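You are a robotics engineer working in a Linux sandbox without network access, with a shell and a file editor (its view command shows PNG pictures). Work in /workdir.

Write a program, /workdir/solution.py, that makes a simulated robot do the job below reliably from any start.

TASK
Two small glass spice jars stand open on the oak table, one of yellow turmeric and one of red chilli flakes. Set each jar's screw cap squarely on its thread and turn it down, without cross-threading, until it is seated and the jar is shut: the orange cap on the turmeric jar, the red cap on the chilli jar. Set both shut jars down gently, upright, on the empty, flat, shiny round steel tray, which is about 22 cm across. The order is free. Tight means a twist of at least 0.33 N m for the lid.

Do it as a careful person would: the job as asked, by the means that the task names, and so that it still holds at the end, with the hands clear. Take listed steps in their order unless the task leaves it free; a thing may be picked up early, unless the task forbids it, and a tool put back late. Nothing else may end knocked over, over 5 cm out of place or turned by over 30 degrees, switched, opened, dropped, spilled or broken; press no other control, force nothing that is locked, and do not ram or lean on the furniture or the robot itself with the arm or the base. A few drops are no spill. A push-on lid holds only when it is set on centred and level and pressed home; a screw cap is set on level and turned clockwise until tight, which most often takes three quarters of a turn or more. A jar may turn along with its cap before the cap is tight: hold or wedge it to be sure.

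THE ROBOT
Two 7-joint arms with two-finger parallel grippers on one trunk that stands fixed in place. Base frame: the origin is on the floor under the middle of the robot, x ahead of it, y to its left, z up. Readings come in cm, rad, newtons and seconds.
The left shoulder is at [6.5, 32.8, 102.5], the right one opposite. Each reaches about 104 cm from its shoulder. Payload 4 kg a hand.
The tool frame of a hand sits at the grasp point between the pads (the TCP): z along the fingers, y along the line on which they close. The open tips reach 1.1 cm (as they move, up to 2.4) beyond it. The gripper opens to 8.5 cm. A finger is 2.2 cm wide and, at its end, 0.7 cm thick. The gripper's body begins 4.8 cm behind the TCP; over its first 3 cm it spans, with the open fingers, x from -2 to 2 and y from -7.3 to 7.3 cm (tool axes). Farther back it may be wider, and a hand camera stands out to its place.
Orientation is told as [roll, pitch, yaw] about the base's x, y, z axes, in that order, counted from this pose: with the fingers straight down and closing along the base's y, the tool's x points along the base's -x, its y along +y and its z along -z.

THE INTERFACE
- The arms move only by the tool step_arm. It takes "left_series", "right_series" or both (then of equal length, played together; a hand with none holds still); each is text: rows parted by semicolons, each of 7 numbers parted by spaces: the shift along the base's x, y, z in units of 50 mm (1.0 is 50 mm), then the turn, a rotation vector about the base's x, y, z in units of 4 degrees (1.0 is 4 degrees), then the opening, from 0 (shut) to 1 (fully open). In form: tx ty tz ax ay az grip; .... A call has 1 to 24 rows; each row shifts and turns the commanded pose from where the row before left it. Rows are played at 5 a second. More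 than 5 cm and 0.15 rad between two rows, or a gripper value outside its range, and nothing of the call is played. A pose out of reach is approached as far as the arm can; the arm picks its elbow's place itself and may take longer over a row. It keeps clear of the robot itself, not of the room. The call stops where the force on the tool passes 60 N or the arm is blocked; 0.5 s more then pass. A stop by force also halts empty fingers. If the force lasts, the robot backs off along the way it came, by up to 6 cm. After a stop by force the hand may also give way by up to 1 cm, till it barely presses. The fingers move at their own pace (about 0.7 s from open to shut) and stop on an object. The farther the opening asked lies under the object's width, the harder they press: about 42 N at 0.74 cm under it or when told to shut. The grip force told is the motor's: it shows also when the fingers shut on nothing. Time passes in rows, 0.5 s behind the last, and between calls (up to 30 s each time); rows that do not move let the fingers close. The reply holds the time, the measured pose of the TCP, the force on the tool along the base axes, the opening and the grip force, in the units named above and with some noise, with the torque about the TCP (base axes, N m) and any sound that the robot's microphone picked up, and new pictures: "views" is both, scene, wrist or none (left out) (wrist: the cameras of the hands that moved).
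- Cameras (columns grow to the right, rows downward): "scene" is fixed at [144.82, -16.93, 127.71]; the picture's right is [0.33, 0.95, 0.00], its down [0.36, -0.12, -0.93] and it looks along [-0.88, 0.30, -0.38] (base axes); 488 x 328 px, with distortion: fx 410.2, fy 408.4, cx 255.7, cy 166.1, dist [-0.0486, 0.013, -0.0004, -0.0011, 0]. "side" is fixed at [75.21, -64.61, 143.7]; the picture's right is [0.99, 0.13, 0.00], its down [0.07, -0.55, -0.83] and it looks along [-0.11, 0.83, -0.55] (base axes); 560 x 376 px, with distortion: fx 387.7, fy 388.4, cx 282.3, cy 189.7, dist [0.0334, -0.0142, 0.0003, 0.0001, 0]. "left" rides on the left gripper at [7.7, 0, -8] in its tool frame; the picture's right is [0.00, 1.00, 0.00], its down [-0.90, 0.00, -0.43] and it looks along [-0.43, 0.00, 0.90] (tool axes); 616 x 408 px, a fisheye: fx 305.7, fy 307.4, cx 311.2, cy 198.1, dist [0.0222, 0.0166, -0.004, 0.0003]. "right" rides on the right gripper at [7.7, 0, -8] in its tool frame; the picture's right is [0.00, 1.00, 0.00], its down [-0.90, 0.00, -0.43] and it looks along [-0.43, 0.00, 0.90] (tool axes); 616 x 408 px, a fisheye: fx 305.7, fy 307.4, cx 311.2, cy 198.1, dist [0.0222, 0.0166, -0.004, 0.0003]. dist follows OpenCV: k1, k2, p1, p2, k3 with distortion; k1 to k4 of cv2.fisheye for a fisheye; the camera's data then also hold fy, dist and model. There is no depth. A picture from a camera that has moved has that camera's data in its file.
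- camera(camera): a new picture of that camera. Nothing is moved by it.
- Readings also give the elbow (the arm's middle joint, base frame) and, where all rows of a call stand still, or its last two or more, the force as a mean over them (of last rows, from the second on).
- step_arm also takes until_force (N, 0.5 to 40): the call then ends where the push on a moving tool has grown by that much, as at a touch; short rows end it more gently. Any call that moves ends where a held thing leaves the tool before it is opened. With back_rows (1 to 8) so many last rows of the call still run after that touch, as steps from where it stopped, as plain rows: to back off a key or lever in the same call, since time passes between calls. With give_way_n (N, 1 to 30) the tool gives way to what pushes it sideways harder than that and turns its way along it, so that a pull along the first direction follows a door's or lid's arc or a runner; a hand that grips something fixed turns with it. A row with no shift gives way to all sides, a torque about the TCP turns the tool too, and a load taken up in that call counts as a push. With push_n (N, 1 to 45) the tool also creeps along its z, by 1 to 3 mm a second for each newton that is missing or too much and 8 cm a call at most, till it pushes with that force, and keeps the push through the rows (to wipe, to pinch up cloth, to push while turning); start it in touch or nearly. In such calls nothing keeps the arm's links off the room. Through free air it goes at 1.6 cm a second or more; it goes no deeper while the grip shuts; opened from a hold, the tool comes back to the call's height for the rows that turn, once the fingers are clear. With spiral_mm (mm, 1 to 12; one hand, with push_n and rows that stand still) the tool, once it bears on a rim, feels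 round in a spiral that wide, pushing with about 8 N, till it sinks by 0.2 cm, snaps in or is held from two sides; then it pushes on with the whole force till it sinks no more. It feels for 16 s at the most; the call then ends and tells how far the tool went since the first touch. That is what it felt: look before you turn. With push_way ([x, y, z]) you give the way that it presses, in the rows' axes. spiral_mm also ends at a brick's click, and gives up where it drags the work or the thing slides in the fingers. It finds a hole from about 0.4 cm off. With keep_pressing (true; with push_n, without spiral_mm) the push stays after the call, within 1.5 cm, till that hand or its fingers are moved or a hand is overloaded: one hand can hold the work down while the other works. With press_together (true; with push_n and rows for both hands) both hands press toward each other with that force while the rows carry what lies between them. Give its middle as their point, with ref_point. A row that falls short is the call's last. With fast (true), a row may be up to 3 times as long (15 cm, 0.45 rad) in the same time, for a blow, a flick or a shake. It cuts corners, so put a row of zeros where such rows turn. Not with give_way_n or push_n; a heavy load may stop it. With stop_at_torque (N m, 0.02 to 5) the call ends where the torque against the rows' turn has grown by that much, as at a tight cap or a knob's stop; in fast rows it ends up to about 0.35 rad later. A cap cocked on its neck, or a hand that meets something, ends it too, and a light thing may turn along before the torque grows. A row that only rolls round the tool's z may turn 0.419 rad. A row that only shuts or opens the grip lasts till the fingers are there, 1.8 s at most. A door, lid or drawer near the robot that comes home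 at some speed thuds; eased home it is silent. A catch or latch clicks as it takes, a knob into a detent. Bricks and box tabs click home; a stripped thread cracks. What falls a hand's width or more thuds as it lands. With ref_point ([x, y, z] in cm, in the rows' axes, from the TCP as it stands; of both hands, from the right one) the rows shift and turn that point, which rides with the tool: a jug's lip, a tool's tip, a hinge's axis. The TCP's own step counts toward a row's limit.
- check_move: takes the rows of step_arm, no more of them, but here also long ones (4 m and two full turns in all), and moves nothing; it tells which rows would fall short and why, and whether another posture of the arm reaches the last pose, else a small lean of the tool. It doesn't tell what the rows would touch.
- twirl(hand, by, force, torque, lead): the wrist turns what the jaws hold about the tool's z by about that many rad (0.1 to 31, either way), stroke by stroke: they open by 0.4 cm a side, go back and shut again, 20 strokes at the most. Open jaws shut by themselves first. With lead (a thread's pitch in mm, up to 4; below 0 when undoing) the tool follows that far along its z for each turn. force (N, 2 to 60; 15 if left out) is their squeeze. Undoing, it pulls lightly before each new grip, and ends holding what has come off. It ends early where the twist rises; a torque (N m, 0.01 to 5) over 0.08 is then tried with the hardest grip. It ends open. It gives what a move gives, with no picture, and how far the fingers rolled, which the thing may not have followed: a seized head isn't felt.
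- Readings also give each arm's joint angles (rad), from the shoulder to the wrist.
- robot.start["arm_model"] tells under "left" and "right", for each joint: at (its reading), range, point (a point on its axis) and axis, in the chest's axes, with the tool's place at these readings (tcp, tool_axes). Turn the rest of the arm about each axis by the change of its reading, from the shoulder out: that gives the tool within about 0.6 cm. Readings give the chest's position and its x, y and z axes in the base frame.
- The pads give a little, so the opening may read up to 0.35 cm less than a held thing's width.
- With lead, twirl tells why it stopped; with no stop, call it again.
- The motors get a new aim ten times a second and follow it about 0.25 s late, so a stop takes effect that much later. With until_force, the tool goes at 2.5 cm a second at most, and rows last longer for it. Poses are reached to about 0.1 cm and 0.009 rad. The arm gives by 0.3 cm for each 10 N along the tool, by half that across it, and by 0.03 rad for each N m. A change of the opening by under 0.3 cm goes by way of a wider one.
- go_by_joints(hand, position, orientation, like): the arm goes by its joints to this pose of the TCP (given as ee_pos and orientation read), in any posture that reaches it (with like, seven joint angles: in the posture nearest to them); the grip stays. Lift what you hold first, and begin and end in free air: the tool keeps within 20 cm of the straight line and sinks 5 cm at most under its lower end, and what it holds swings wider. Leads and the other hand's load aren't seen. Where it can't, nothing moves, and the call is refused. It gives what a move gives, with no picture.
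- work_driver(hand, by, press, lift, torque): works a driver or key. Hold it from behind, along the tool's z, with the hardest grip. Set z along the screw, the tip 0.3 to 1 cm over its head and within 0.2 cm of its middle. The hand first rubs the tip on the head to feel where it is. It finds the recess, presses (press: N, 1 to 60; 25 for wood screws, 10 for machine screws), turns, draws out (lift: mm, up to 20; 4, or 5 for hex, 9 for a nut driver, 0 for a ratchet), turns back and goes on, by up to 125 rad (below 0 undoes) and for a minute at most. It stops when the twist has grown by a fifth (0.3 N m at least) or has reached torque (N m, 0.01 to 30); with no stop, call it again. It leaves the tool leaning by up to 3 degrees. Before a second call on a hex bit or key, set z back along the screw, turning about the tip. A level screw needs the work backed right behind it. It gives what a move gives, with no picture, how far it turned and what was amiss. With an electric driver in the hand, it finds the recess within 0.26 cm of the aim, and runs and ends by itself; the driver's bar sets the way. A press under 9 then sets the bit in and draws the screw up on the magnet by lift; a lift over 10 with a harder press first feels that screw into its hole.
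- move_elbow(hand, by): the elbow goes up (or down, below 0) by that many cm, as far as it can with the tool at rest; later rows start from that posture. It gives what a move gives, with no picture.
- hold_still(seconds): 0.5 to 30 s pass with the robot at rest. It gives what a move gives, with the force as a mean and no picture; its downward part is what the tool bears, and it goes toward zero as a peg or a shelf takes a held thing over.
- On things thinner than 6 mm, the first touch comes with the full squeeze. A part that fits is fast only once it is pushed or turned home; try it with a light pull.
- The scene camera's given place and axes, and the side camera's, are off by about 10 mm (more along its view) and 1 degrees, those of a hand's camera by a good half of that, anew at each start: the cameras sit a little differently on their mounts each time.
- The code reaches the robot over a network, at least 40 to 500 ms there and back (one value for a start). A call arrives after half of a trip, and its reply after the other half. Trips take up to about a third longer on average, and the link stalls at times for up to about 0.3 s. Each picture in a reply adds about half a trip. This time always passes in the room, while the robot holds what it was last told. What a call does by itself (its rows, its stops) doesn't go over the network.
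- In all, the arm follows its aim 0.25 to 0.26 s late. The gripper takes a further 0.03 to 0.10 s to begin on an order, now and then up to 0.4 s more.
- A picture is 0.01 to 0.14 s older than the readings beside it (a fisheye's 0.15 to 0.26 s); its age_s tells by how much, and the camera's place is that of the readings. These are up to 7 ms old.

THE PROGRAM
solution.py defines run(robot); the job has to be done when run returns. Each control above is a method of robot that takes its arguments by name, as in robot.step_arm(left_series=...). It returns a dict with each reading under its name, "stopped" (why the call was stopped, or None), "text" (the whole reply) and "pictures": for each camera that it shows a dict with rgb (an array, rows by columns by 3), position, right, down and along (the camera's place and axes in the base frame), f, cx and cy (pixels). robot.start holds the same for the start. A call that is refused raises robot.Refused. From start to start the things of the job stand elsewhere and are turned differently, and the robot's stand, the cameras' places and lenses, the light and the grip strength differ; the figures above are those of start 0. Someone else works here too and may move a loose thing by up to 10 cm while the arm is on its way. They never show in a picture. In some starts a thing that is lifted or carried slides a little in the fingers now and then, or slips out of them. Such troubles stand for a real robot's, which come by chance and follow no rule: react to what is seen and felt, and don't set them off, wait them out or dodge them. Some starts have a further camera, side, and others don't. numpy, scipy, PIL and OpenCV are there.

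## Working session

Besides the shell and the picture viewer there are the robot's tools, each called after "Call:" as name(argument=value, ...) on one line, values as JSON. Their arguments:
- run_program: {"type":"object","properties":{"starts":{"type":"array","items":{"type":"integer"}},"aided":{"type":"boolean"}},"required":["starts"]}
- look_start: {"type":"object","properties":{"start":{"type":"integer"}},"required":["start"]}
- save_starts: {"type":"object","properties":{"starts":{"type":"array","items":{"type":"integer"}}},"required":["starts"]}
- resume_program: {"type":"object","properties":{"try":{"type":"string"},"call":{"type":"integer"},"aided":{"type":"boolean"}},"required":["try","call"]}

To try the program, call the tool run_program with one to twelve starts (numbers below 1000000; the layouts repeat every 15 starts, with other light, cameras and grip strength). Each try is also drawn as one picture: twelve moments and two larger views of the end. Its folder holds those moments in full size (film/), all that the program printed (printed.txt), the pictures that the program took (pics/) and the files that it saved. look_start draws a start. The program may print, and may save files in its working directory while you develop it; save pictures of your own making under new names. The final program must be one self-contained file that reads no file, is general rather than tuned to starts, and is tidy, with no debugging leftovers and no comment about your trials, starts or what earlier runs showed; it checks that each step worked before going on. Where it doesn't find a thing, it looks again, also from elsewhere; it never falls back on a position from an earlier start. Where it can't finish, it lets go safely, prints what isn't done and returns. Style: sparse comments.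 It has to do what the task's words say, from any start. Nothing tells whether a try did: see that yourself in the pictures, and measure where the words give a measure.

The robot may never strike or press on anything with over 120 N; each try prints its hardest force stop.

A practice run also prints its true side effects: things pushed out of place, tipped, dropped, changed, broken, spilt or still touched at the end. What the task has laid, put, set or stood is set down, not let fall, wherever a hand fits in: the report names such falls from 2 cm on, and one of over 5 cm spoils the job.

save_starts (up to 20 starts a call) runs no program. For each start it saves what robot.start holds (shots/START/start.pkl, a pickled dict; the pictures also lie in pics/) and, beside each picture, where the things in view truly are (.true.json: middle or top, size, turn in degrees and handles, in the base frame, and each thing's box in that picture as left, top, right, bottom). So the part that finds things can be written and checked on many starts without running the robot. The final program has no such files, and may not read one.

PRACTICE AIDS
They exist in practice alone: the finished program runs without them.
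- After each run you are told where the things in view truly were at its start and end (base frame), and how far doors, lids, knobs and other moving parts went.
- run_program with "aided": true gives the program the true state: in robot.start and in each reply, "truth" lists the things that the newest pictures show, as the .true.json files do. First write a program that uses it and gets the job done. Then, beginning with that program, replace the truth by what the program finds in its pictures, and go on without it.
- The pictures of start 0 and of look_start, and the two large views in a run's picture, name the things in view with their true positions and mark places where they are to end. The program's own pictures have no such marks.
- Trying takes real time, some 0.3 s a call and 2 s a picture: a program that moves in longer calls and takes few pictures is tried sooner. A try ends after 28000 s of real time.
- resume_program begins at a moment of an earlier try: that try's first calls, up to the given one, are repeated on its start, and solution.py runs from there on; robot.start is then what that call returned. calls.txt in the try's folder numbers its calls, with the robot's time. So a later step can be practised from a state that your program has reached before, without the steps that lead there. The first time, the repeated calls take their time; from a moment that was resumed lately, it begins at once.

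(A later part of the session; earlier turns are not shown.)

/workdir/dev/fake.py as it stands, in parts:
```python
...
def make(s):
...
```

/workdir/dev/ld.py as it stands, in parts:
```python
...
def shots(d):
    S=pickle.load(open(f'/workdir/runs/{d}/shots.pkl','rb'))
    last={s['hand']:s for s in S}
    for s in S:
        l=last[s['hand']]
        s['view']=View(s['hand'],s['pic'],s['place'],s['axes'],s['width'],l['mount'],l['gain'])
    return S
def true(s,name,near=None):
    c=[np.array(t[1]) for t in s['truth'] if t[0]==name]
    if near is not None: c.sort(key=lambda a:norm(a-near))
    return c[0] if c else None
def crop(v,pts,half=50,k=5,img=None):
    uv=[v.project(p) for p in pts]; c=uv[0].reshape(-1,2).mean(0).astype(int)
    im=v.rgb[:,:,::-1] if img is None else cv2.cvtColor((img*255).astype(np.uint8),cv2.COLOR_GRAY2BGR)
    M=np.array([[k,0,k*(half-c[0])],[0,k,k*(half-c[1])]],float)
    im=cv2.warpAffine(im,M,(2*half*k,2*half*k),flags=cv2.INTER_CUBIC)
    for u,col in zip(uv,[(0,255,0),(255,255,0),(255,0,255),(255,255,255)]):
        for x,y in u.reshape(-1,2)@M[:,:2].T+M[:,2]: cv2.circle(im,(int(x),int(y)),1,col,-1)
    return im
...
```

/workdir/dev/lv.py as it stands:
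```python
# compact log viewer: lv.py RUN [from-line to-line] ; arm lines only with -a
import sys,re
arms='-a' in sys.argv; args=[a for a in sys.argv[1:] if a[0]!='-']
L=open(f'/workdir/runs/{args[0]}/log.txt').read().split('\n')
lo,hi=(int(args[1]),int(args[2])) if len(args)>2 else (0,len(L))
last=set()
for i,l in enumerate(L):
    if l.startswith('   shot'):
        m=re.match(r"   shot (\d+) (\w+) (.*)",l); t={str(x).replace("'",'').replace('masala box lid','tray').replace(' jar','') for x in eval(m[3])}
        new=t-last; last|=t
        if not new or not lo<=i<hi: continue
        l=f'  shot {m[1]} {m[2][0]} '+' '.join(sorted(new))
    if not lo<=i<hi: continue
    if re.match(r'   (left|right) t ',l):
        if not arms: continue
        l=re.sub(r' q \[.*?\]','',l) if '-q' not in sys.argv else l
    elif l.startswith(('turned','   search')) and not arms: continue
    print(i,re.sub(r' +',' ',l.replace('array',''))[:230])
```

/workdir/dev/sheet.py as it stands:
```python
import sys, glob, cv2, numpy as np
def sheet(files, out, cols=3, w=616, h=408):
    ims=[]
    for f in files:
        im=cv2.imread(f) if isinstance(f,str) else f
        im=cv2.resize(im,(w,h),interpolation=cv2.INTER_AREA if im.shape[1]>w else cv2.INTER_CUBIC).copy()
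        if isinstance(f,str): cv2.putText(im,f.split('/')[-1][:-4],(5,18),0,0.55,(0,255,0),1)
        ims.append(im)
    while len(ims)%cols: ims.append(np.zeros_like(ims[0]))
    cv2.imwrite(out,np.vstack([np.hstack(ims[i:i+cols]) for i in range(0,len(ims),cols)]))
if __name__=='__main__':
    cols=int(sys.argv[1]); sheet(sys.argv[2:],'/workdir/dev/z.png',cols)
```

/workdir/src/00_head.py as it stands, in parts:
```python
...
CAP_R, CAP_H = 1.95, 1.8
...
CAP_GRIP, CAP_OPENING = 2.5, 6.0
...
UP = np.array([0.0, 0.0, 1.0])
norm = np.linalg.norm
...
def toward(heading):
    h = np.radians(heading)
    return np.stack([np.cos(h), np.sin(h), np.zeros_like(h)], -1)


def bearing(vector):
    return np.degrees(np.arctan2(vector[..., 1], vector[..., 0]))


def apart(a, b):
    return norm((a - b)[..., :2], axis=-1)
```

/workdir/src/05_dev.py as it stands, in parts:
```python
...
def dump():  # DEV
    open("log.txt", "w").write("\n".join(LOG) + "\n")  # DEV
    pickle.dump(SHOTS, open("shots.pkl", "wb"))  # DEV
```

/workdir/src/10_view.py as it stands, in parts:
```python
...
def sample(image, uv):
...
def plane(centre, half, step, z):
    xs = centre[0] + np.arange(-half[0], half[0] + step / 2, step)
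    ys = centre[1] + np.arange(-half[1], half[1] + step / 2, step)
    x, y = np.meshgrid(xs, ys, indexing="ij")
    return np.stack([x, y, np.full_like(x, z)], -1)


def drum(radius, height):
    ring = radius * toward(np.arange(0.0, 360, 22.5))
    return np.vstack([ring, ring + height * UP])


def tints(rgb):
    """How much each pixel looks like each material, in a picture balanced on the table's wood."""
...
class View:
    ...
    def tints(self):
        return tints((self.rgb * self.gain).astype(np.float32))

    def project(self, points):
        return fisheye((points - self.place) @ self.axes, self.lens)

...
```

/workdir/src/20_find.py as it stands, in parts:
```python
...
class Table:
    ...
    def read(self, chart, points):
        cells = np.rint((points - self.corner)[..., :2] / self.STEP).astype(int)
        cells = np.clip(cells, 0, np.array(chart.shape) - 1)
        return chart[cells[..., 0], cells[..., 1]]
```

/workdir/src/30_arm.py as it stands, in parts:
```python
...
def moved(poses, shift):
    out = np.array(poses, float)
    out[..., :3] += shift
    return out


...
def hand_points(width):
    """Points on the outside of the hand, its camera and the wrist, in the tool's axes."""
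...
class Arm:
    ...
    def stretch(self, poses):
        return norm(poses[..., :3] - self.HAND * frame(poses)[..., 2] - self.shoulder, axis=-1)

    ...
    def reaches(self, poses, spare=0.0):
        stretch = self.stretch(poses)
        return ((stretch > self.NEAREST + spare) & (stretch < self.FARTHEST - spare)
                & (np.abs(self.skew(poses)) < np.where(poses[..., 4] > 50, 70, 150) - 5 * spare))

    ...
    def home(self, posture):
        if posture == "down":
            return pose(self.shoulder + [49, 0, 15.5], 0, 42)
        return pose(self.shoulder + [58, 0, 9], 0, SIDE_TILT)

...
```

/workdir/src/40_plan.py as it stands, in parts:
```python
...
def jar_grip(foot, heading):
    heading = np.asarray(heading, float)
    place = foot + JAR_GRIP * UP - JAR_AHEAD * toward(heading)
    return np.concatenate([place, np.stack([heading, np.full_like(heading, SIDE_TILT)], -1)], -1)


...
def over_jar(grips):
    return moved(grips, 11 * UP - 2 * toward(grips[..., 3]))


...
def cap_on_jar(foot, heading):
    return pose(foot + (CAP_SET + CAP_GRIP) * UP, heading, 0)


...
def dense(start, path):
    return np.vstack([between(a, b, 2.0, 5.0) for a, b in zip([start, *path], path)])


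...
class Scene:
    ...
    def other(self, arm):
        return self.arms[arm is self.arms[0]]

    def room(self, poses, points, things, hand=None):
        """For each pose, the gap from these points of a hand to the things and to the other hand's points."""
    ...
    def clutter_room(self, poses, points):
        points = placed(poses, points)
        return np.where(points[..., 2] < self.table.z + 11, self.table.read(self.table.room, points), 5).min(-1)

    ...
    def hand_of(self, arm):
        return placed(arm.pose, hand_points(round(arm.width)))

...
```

```bash
cd /workdir && cat > /tmp/t1.py <<'EOF'
_n=__name__; __name__='x'
exec(open('/workdir/dev/fake.py').read())
job=make(13)
z=job.table.z
T,C=job.jars
C.foot=np.array([70.6,32,z]); C.cap.foot=np.array([68.5,7.8,z])
L,Rr=job.arms
Rr.pose=jar_grip(C.foot,45.5); Rr.width=4.25
L.pose=np.array([68.98,11.69,89.49,-21.92,0]); L.width=3.89
def explain(arm,start,goal,load):
    points, things, hand = hand_points(round(arm.width)), job.things(but=load), job.hand_of(job.other(arm))
    if load: points = np.vstack([hand_points(4), drum(CAP_R, CAP_H) + (CAP_GRIP - CAP_H) * UP])
    def margins(poses):
        edge = job.table.read(job.table.edge, poses[:, :3]) if load else np.inf
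        return np.array([min(2.0, job.room(poses, points, things, hand).min()),min(1.0, job.clutter_room(poses, points).min()), min(3.5, np.min(edge))])
    def raised(at, height):
        at = moved(at, max(job.table.z + height - at[2], 0) * UP)
        while arm.stretch(at) > arm.FARTHEST - 0.5:
            at = moved(at, 0.5 * toward(bearing(arm.shoulder - at[:3])))
        return at
    print('needed',margins(np.array([start,goal]))-.3, arm.stretch(start),arm.stretch(goal))
    for h in (13.5, 15, 16.5, 18, 21, 24, 28):
        path=[raised(start,h),raised(goal,h),goal]; poses=dense(start,path)
        print(h,path[0],path[1],arm.reaches(poses,-.5).all(),margins(poses))
explain(L,L.pose,moved(cap_on_jar(C.foot,45.5),2*UP),C.cap)
Rr.pose=Rr.home('side'); Rr.width=8.5; L.pose=L.home('down'); C.foot=np.array([70.5,35.8,z])
explain(Rr,Rr.pose,over_jar(jar_grip(C.foot,47.19)),None)
EOF
python3 /tmp/t1.py
```

```text
needed [1.7 0.7 3.2] 68.36453453347167 69.55335978841553
13.5 [ 68.98  11.69  98.48 -21.92   0.  ] [70.6  32.   98.48 45.5   0.  ] True [0.18 1.   3.5 ]
15 [ 68.51  11.85  99.98 -21.92   0.  ] [70.6  32.   99.98 45.5   0.  ] True [0.2 1.  3.5]
16.5 [ 67.56  12.17 101.48 -21.92   0.  ] [ 70.6   32.   101.48  45.5    0.  ] True [0.26 1.   3.5 ]
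18 [ 67.08  12.33 102.98 -21.92   0.  ] [ 70.6   32.   102.98  45.5    0.  ] True [0.25 1.   3.5 ]
21 [ 65.66  12.8  105.98 -21.92   0.  ] [ 68.6   32.02 105.98  45.5    0.  ] True [0.35 1.   3.5 ]
24 [ 63.77  13.44 108.98 -21.92   0.  ] [ 67.1   32.04 108.98  45.5    0.  ] True [1.55 1.   2.  ]
28 [ 61.4   14.24 112.98 -21.92   0.  ] [ 64.6   32.06 112.98  45.5    0.  ] True [0.95 1.   0.  ]
needed [1.7 0.7 3.2] 34.89573864570855 63.446072297317976
13.5 [ 64.3  -33.44 111.49   0.    70.  ] [ 68.8   33.97 100.98  47.19  70.  ] True [2.  1.  3.5]
15 [ 64.3  -33.44 111.49   0.    70.  ] [ 68.8   33.97 100.98  47.19  70.  ] True [2.  1.  3.5]
16.5 [ 64.3  -33.44 111.49   0.    70.  ] [ 68.8   33.97 101.48  47.19  70.  ] True [1.91 1.   3.5 ]
18 [ 64.3  -33.44 111.49   0.    70.  ] [ 68.8   33.97 102.98  47.19  70.  ] True [1.1 1.  3.5]
21 [ 64.3  -33.44 111.49   0.    70.  ] [ 68.8   33.97 105.98  47.19  70.  ] True [0.49 1.   3.5 ]
24 [ 64.3  -33.44 111.49   0.    70.  ] [ 68.8   33.97 108.98  47.19  70.  ] True [0.36 1.   3.5 ]
28 [ 64.3  -33.44 112.98   0.    70.  ] [ 68.8   33.97 112.98  47.19  70.  ] True [0.36 1.   3.5 ]
```

```bash
cd /workdir && python3 dev/lv.py 014_start3 | grep -n "turmeric\|SETBACK" | head -40 | cut -c1-170; cat > /tmp/t2.py <<'EOF'
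exec(open('/workdir/dev/ld.py').read())
ims=[]
for d,idx in (('014_start7',(23,24,29,31)),):
    S=shots(d)
    for i in idx:
        s=S[i]; v=s['view']; c=true(s,'turmeric jar')
        p=[np.array([c+[0,0,1]])]
        half=int(np.clip(2400/norm(c-v.place),30,130)); k=300/(2*half)
        def cr(img=None):
            im=crop(v,p,half,3,img); return cv2.resize(im,(300,300))
        ims+=[cr(),cr(v.tints['yellow']),cr(v.tints['orange']),cr(v.tints['paper'])]
sheet(ims,'/tmp/a.png',4)
EOF
python3 /tmp/t2.py
```

```text
2:5  shot 0 l (chilli, [81.3, 2.9, 90.0], 70.0, 0) (lid, [63.0, 20.0, 85.9], -90.0, 0) (lid, [63.0, 6.0, 85.9], -90.0, 0) (tray, [62.2, -15.4, 85.6], 171.0, 0) (turmeric,
4:26 found turmeric jar [79.52 25.81 85.11]
9:46 plans [('turmeric jar', (27, 'right', ([79.13, 25.5 , 90.11, 38.94, 70. ]), ([57.55, 11.64, 90.11, 41.28, 70. ]), ([57.55, 11.64, 90.11, 41.28, 70. ]))), ('chilli ja
33:191 plans [('turmeric jar', (20, 'right', ([79.13, 25.5 , 90.11, 38.94, 70. ]), ([63.52, 5.69, 90.11, 34.33, 70. ]), ([63.52, 5.69, 90.11, 34.33, 70. ])))]
34:192 == take_jar turmeric jar cpu 13
35:196 relocate turmeric jar [79.39 25.37 85.11] change [-0.13 -0.44 0. ] fit 0.56
36:199 relocate turmeric jar [79.43 25.36 85.11] change [ 0.04 -0.01 0. ] fit 0.46
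37:202 == carry turmeric jar cpu 13
39:209 == find_mouth turmeric jar cpu 13
40:211  shot 26 l (turmeric, [64.2, 6.1, 90.0], 109.0, 0)
49:230  shot 32 l (lid, [64.3, 6.4, 94.8], -43.0, 0) (turmeric, [64.2, 6.4, 90.0], 109.0, 0)
50:232 == tighten turmeric jar cpu 14
52:316 == serve turmeric jar cpu 14
55:324  shot 36 l (lid, [60.1, -10.6, 96.9], 45.0, 1) (turmeric, [60.1, -10.6, 92.4], 97.0, 1)
58:331  shot 38 r (lid, [60.1, -10.5, 94.7], 46.0, 0) (turmeric, [60.1, -10.5, 90.2], 98.0, 0)
59:333 relocate turmeric jar [ 60.08 -10.67 85.11] change [0.35 0.02 0. ] fit 0.20
60:334 SETBACK the turmeric jar is not where it was
62:358 found turmeric jar None
65:388 found turmeric jar None
69:400 SETBACK no jar can be worked on
71:421 found turmeric jar None
74:451 found turmeric jar None
78:463 SETBACK no jar can be worked on
80:484 found turmeric jar None
83:514 found turmeric jar None
87:526 SETBACK no jar can be worked on
89:547 found turmeric jar None
92:577 found turmeric jar None
96:589 SETBACK no jar can be worked on
98:610 found turmeric jar None
101:640 found turmeric jar None
105:652 SETBACK no jar can be worked on
107:673 found turmeric jar None
110:703 found turmeric jar None
114:715 SETBACK no jar can be worked on
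116:736 found turmeric jar None
119:766 found turmeric jar None
123:778 SETBACK no jar can be worked on
```

View /tmp/a.png

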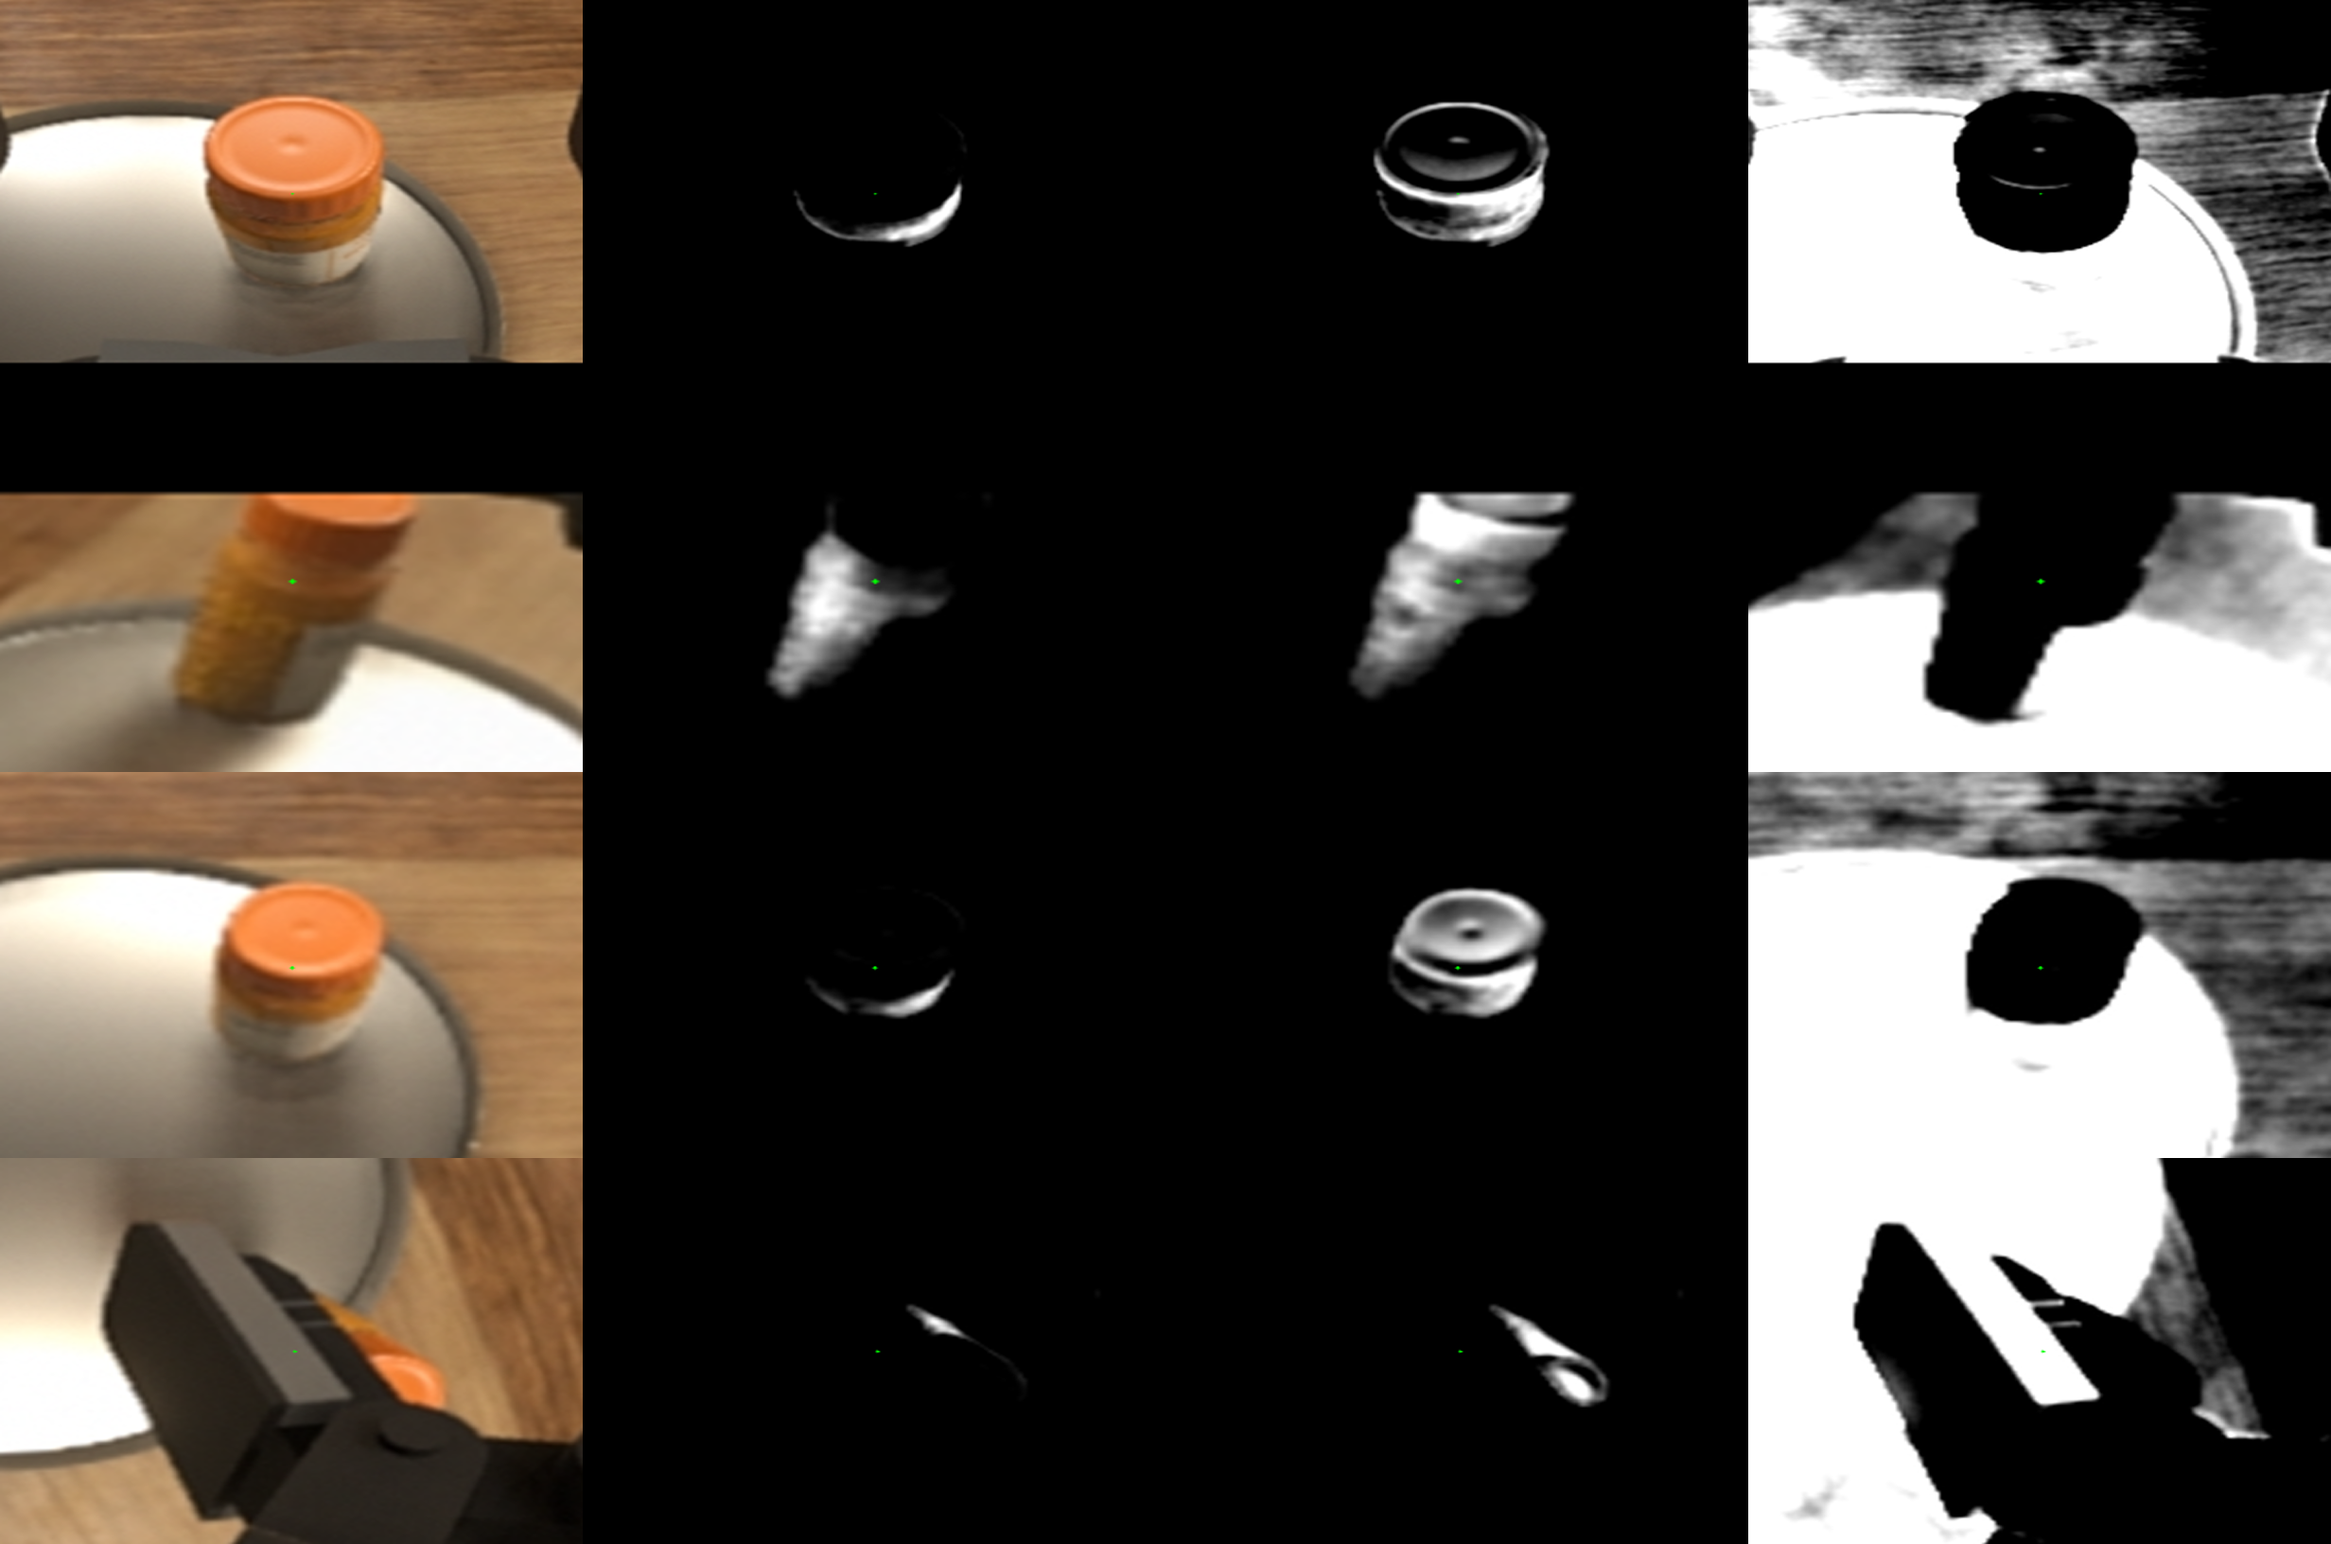

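```bash
cd /workdir && cat dev/sheet.py; cat > /tmp/t3.py <<'EOF'
exec(open('/workdir/dev/ld.py').read())
import matplotlib; matplotlib.use('Agg'); import matplotlib.pyplot as plt
D={k:[] for k in ('orange','orangeJ','red','redJ','wood','yellow','chilli')}
rng=np.random.default_rng(0)
for d in ('013_start3','014_start2','014_start3','014_start7','014_start13'):
    S=shots(d)
    for s in S[:45]:
        v=s['view']; im=cv2.GaussianBlur((v.rgb*v.gain).astype(np.float32),(0,0),.6)
        def take(k,p):
            uv=v.project(p); ok=sample(v.clear,uv)>.99
            D[k].append(sample(im,uv)[ok])
        jars={t[0]:np.array(t[1]) for t in s['truth'] if 'jar' in t[0]}
        for t in s['truth']:
            if t[0]!='lid': continue
            c=np.array(t[1])
            if norm(c-v.place)>45: continue
            p=c+[0,0,.9]+np.sqrt(rng.random((40,1)))*1.4*toward(rng.random(40)*360)
            uv=v.project(p); ok=sample(v.clear,uv)>.99
            if ok.sum()<20: continue
            px=sample(im,uv)[ok]; m=np.median(px,0)
            if m[0]<1.5*m[2] or m[0]<90: continue
            k='orange' if (m[1]-m[2])/(m[0]-m[2])>.17 else 'red'
            D[k+('J' if c[2]>90 else '')].append(px)
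        if s['tag']=='survey':
            g=plane(np.array([70,0,0]),(8,45),2,85).reshape(-1,3)
            for t in s['truth']: g=g[apart(g,np.array(t[1]))>(14 if 'box' in t[0] else 9)]
            take('wood',g[rng.random(len(g))<.3])
            for n,c in jars.items():
                if norm(c-v.place)<45: take('yellow' if 'tur' in n else 'chilli',c+[0,0,1.6]+2.1*toward(bearing(v.place-c)+rng.uniform(-40,40,30)))
fig,ax=plt.subplots(1,2,figsize=(14,7))
for (k,p),col in zip(D.items(),['orange','m','r','k','c','y','brown']):
    p=np.vstack(p); r,g,b=p.T; tot=r+g+b+20
    ax[0].scatter((r-2*g+b)/tot,(0.5*r-b)/(0.5*tot+190),s=2,c=col,label=k,alpha=.4)
    ax[1].scatter((g-b)/(r-b+10),(r-g)/(0.5*tot+190),s=2,c=col,alpha=.4)
ax[0].legend(markerscale=6);ax[0].grid();ax[1].grid();ax[1].set_xlim(-.3,1)
plt.tight_layout();plt.savefig('/tmp/a.png',dpi=90)
EOF
python3 /tmp/t3.py
```

```text
import sys, glob, cv2, numpy as np
def sheet(files, out, cols=3, w=616, h=408):
    ims=[]
    for f in files:
        im=cv2.imread(f) if isinstance(f,str) else f
        im=cv2.resize(im,(w,h),interpolation=cv2.INTER_AREA if im.shape[1]>w else cv2.INTER_CUBIC).copy()
        if isinstance(f,str): cv2.putText(im,f.split('/')[-1][:-4],(5,18),0,0.55,(0,255,0),1)
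        ims.append(im)
    while len(ims)%cols: ims.append(np.zeros_like(ims[0]))
    cv2.imwrite(out,np.vstack([np.hstack(ims[i:i+cols]) for i in range(0,len(ims),cols)]))
if __name__=='__main__':
    cols=int(sys.argv[1]); sheet(sys.argv[2:],'/workdir/dev/z.png',cols)Traceback (most recent call last):
  File "/tmp/t3.py", line 2, in <module>
    import matplotlib; matplotlib.use('Agg'); import matplotlib.pyplot as plt
    ^^^^^^^^^^^^^^^^^
ModuleNotFoundError: No module named 'matplotlib'
```

View /tmp/a.png

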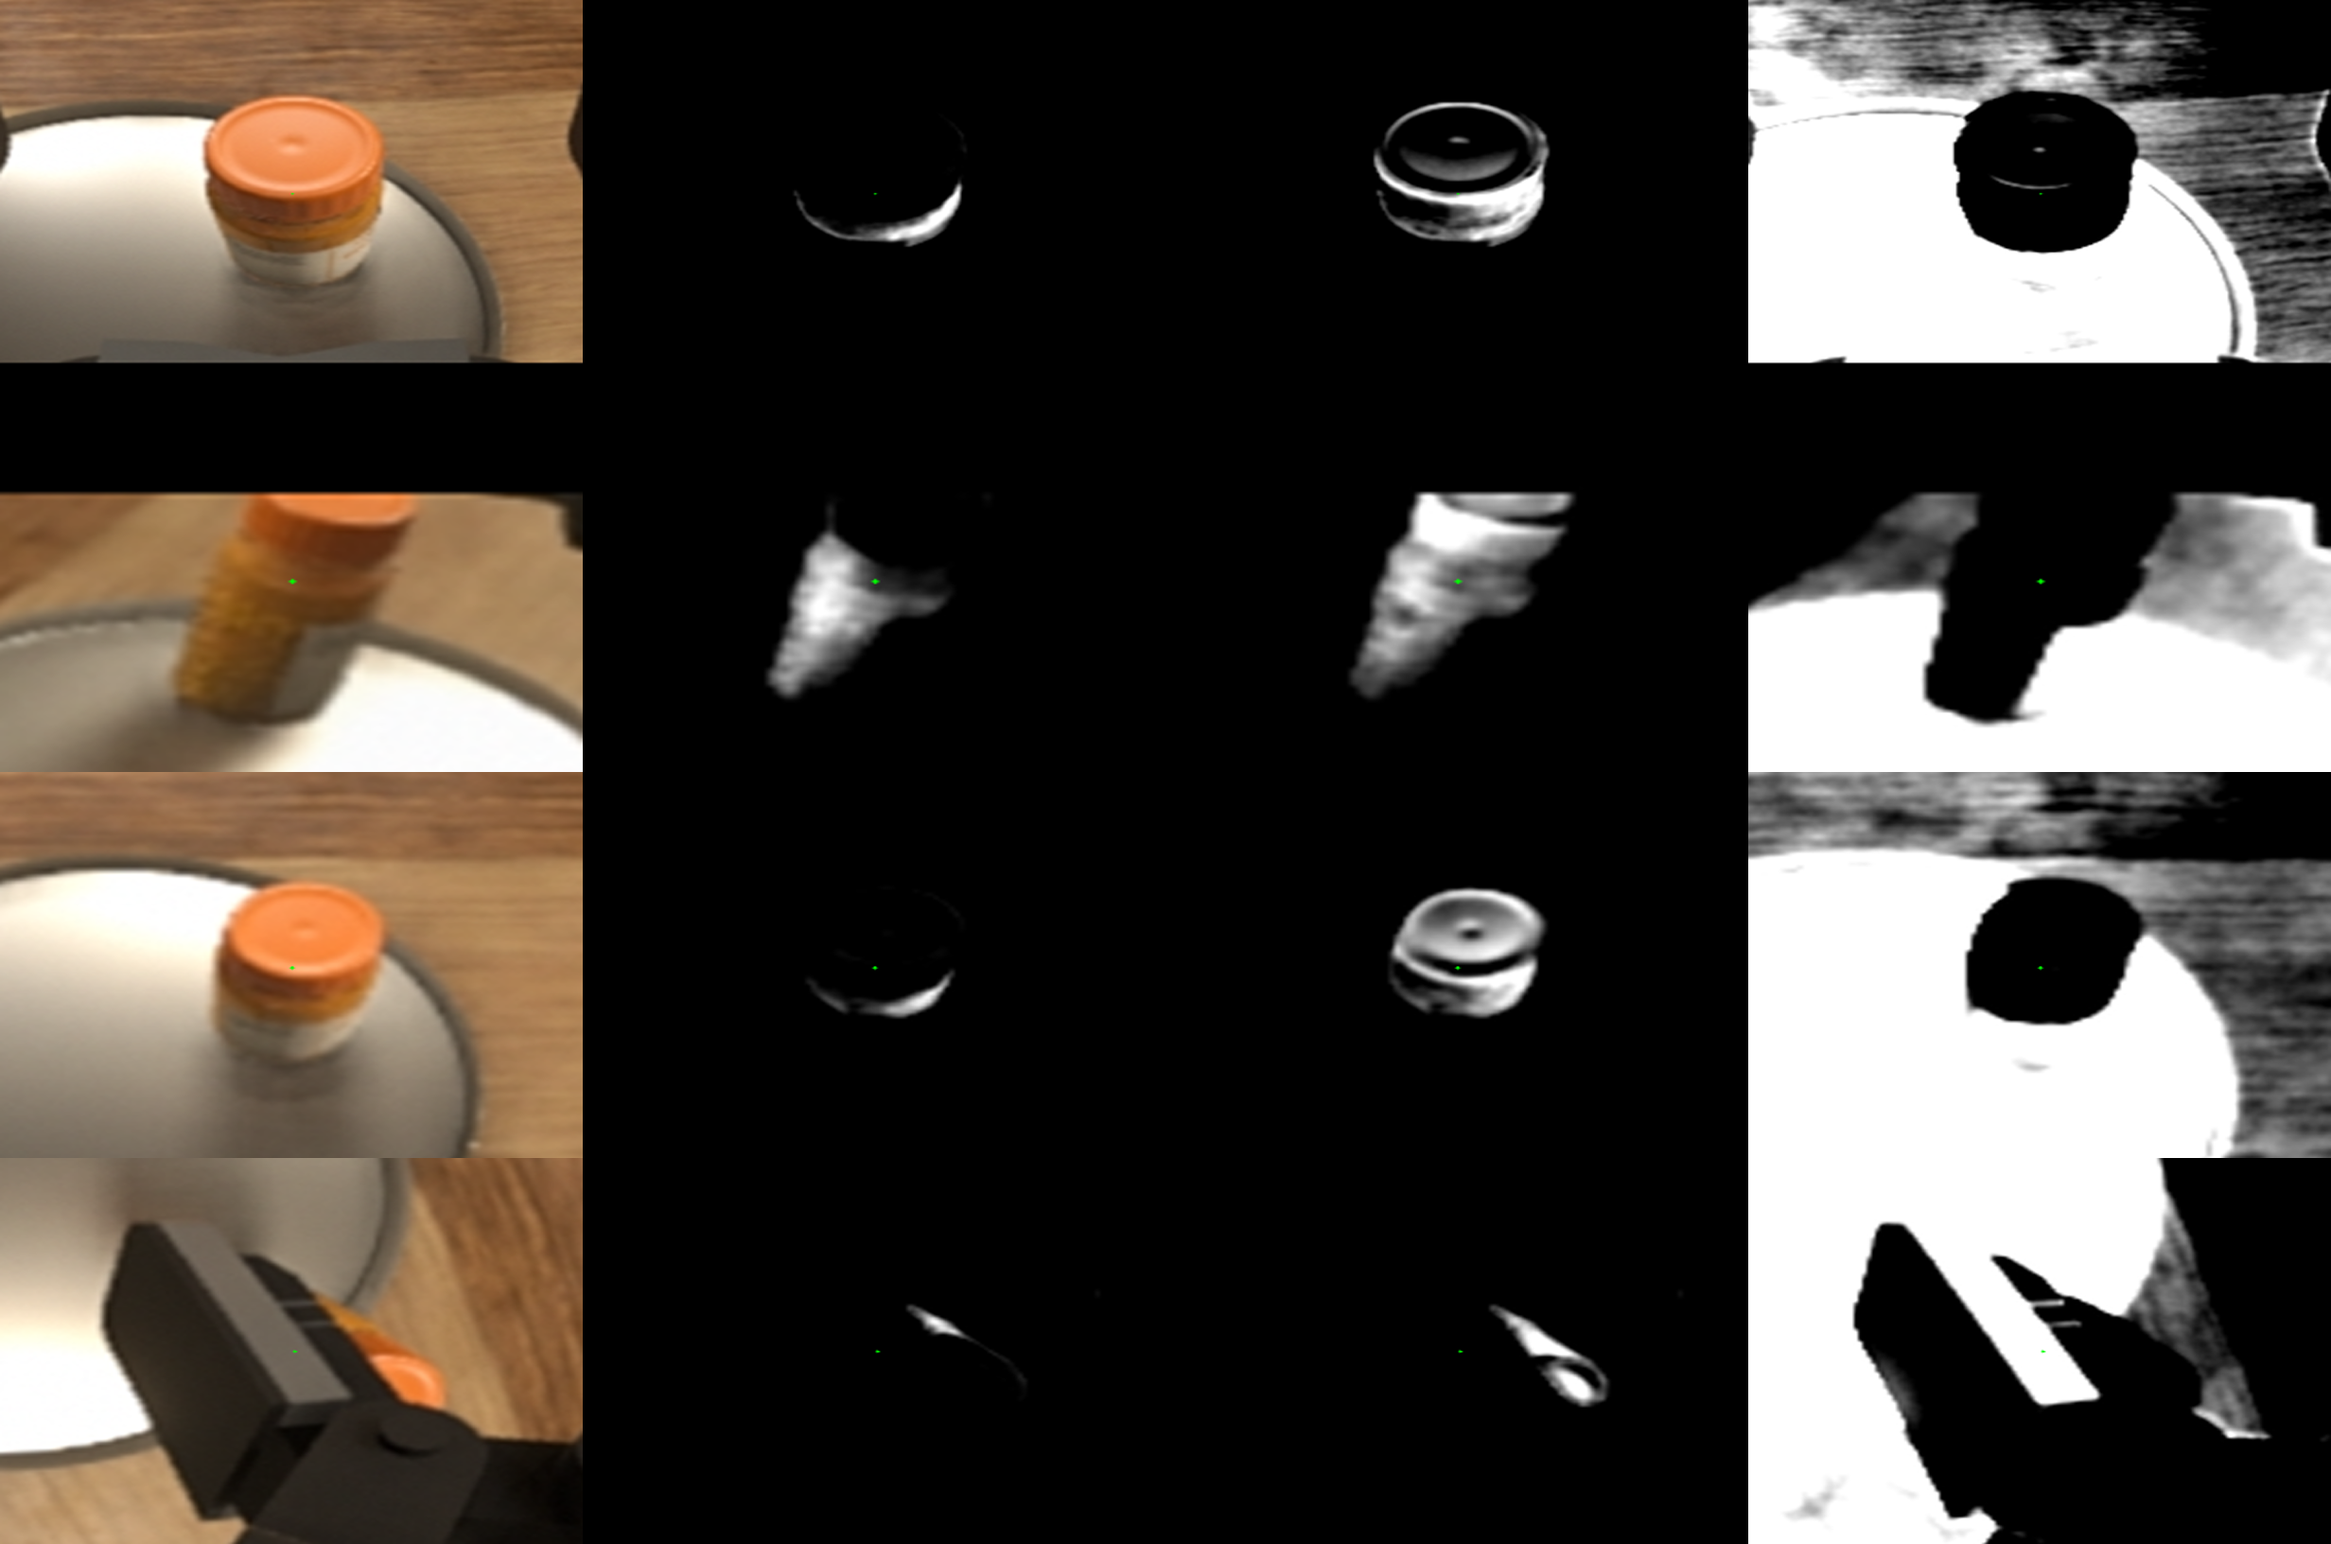

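```bash
cd /workdir && rm /tmp/a.png; cat >> dev/ld.py <<'EOF'
def scatter(sets,xr,yr,size=560):
    im=np.full((size,size,3),255,np.uint8)
    f=lambda x,y:(((x-xr[0])/(xr[1]-xr[0])*size).astype(int),(size-(y-yr[0])/(yr[1]-yr[0])*size).astype(int))
    for t in np.arange(-2,2,.1):
        a,b=f(np.array([t]),np.array([t]))
        cv2.line(im,(int(a[0]),0),(int(a[0]),size),(225,225,225)); cv2.line(im,(0,int(b[0])),(size,int(b[0])),(225,225,225))
        cv2.putText(im,'%.1f'%t,(int(a[0]),size-3),0,.35,0); cv2.putText(im,'%.1f'%t,(2,int(b[0])),0,.35,0)
    for (x,y),col in sets:
        for a,b in zip(*f(x,y)): cv2.circle(im,(int(a),int(b)),1,col,-1)
    return im
EOF
python3 - <<'EOF'
s=open('/tmp/t3.py').read()
s=s.replace("import matplotlib; matplotlib.use('Agg'); import matplotlib.pyplot as plt\n","")
s=s[:s.index('fig,ax')]+'''
A,B=[],[]
pickle.dump(D,open('/tmp/D.pkl','wb'))
for (k,p),col in list(zip(D.items(),[(0,140,255),(255,0,255),(0,0,255),(0,0,0),(200,200,0),(0,200,200),(0,100,0)]))[::-1]:
    p=np.vstack(p); r,g,b=p.T; tot=r+g+b+20
    A.append((((r-2*g+b)/tot,(0.5*r-b)/(0.5*tot+190)),col))
    B.append((((g-b)/(r-b+10),(r-g)/(0.5*tot+190)),col))
cv2.imwrite('/tmp/a.png',np.hstack([scatter(A,(-.3,.6),(-.2,.4)),scatter(B,(-.2,.9),(0,.6))]))
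'''
open('/tmp/t3.py','w').write(s)
EOF
python3 /tmp/t3.py
```

```text
Traceback (most recent call last):
  File "/tmp/t3.py", line 5, in <module>
    S=shots(d)
  File "<string>", line 8, in shots
FileNotFoundError: [Errno 2] No such file or directory: '/workdir/runs/013_start3/shots.pkl'
```

View /tmp/a.png

```text
The path /tmp/a.png does not exist. Please provide a valid path.
```

```bash
cd /workdir && sed -i "s/'013_start3',//" /tmp/t3.py && python3 /tmp/t3.py
```

```text
(no output)
```

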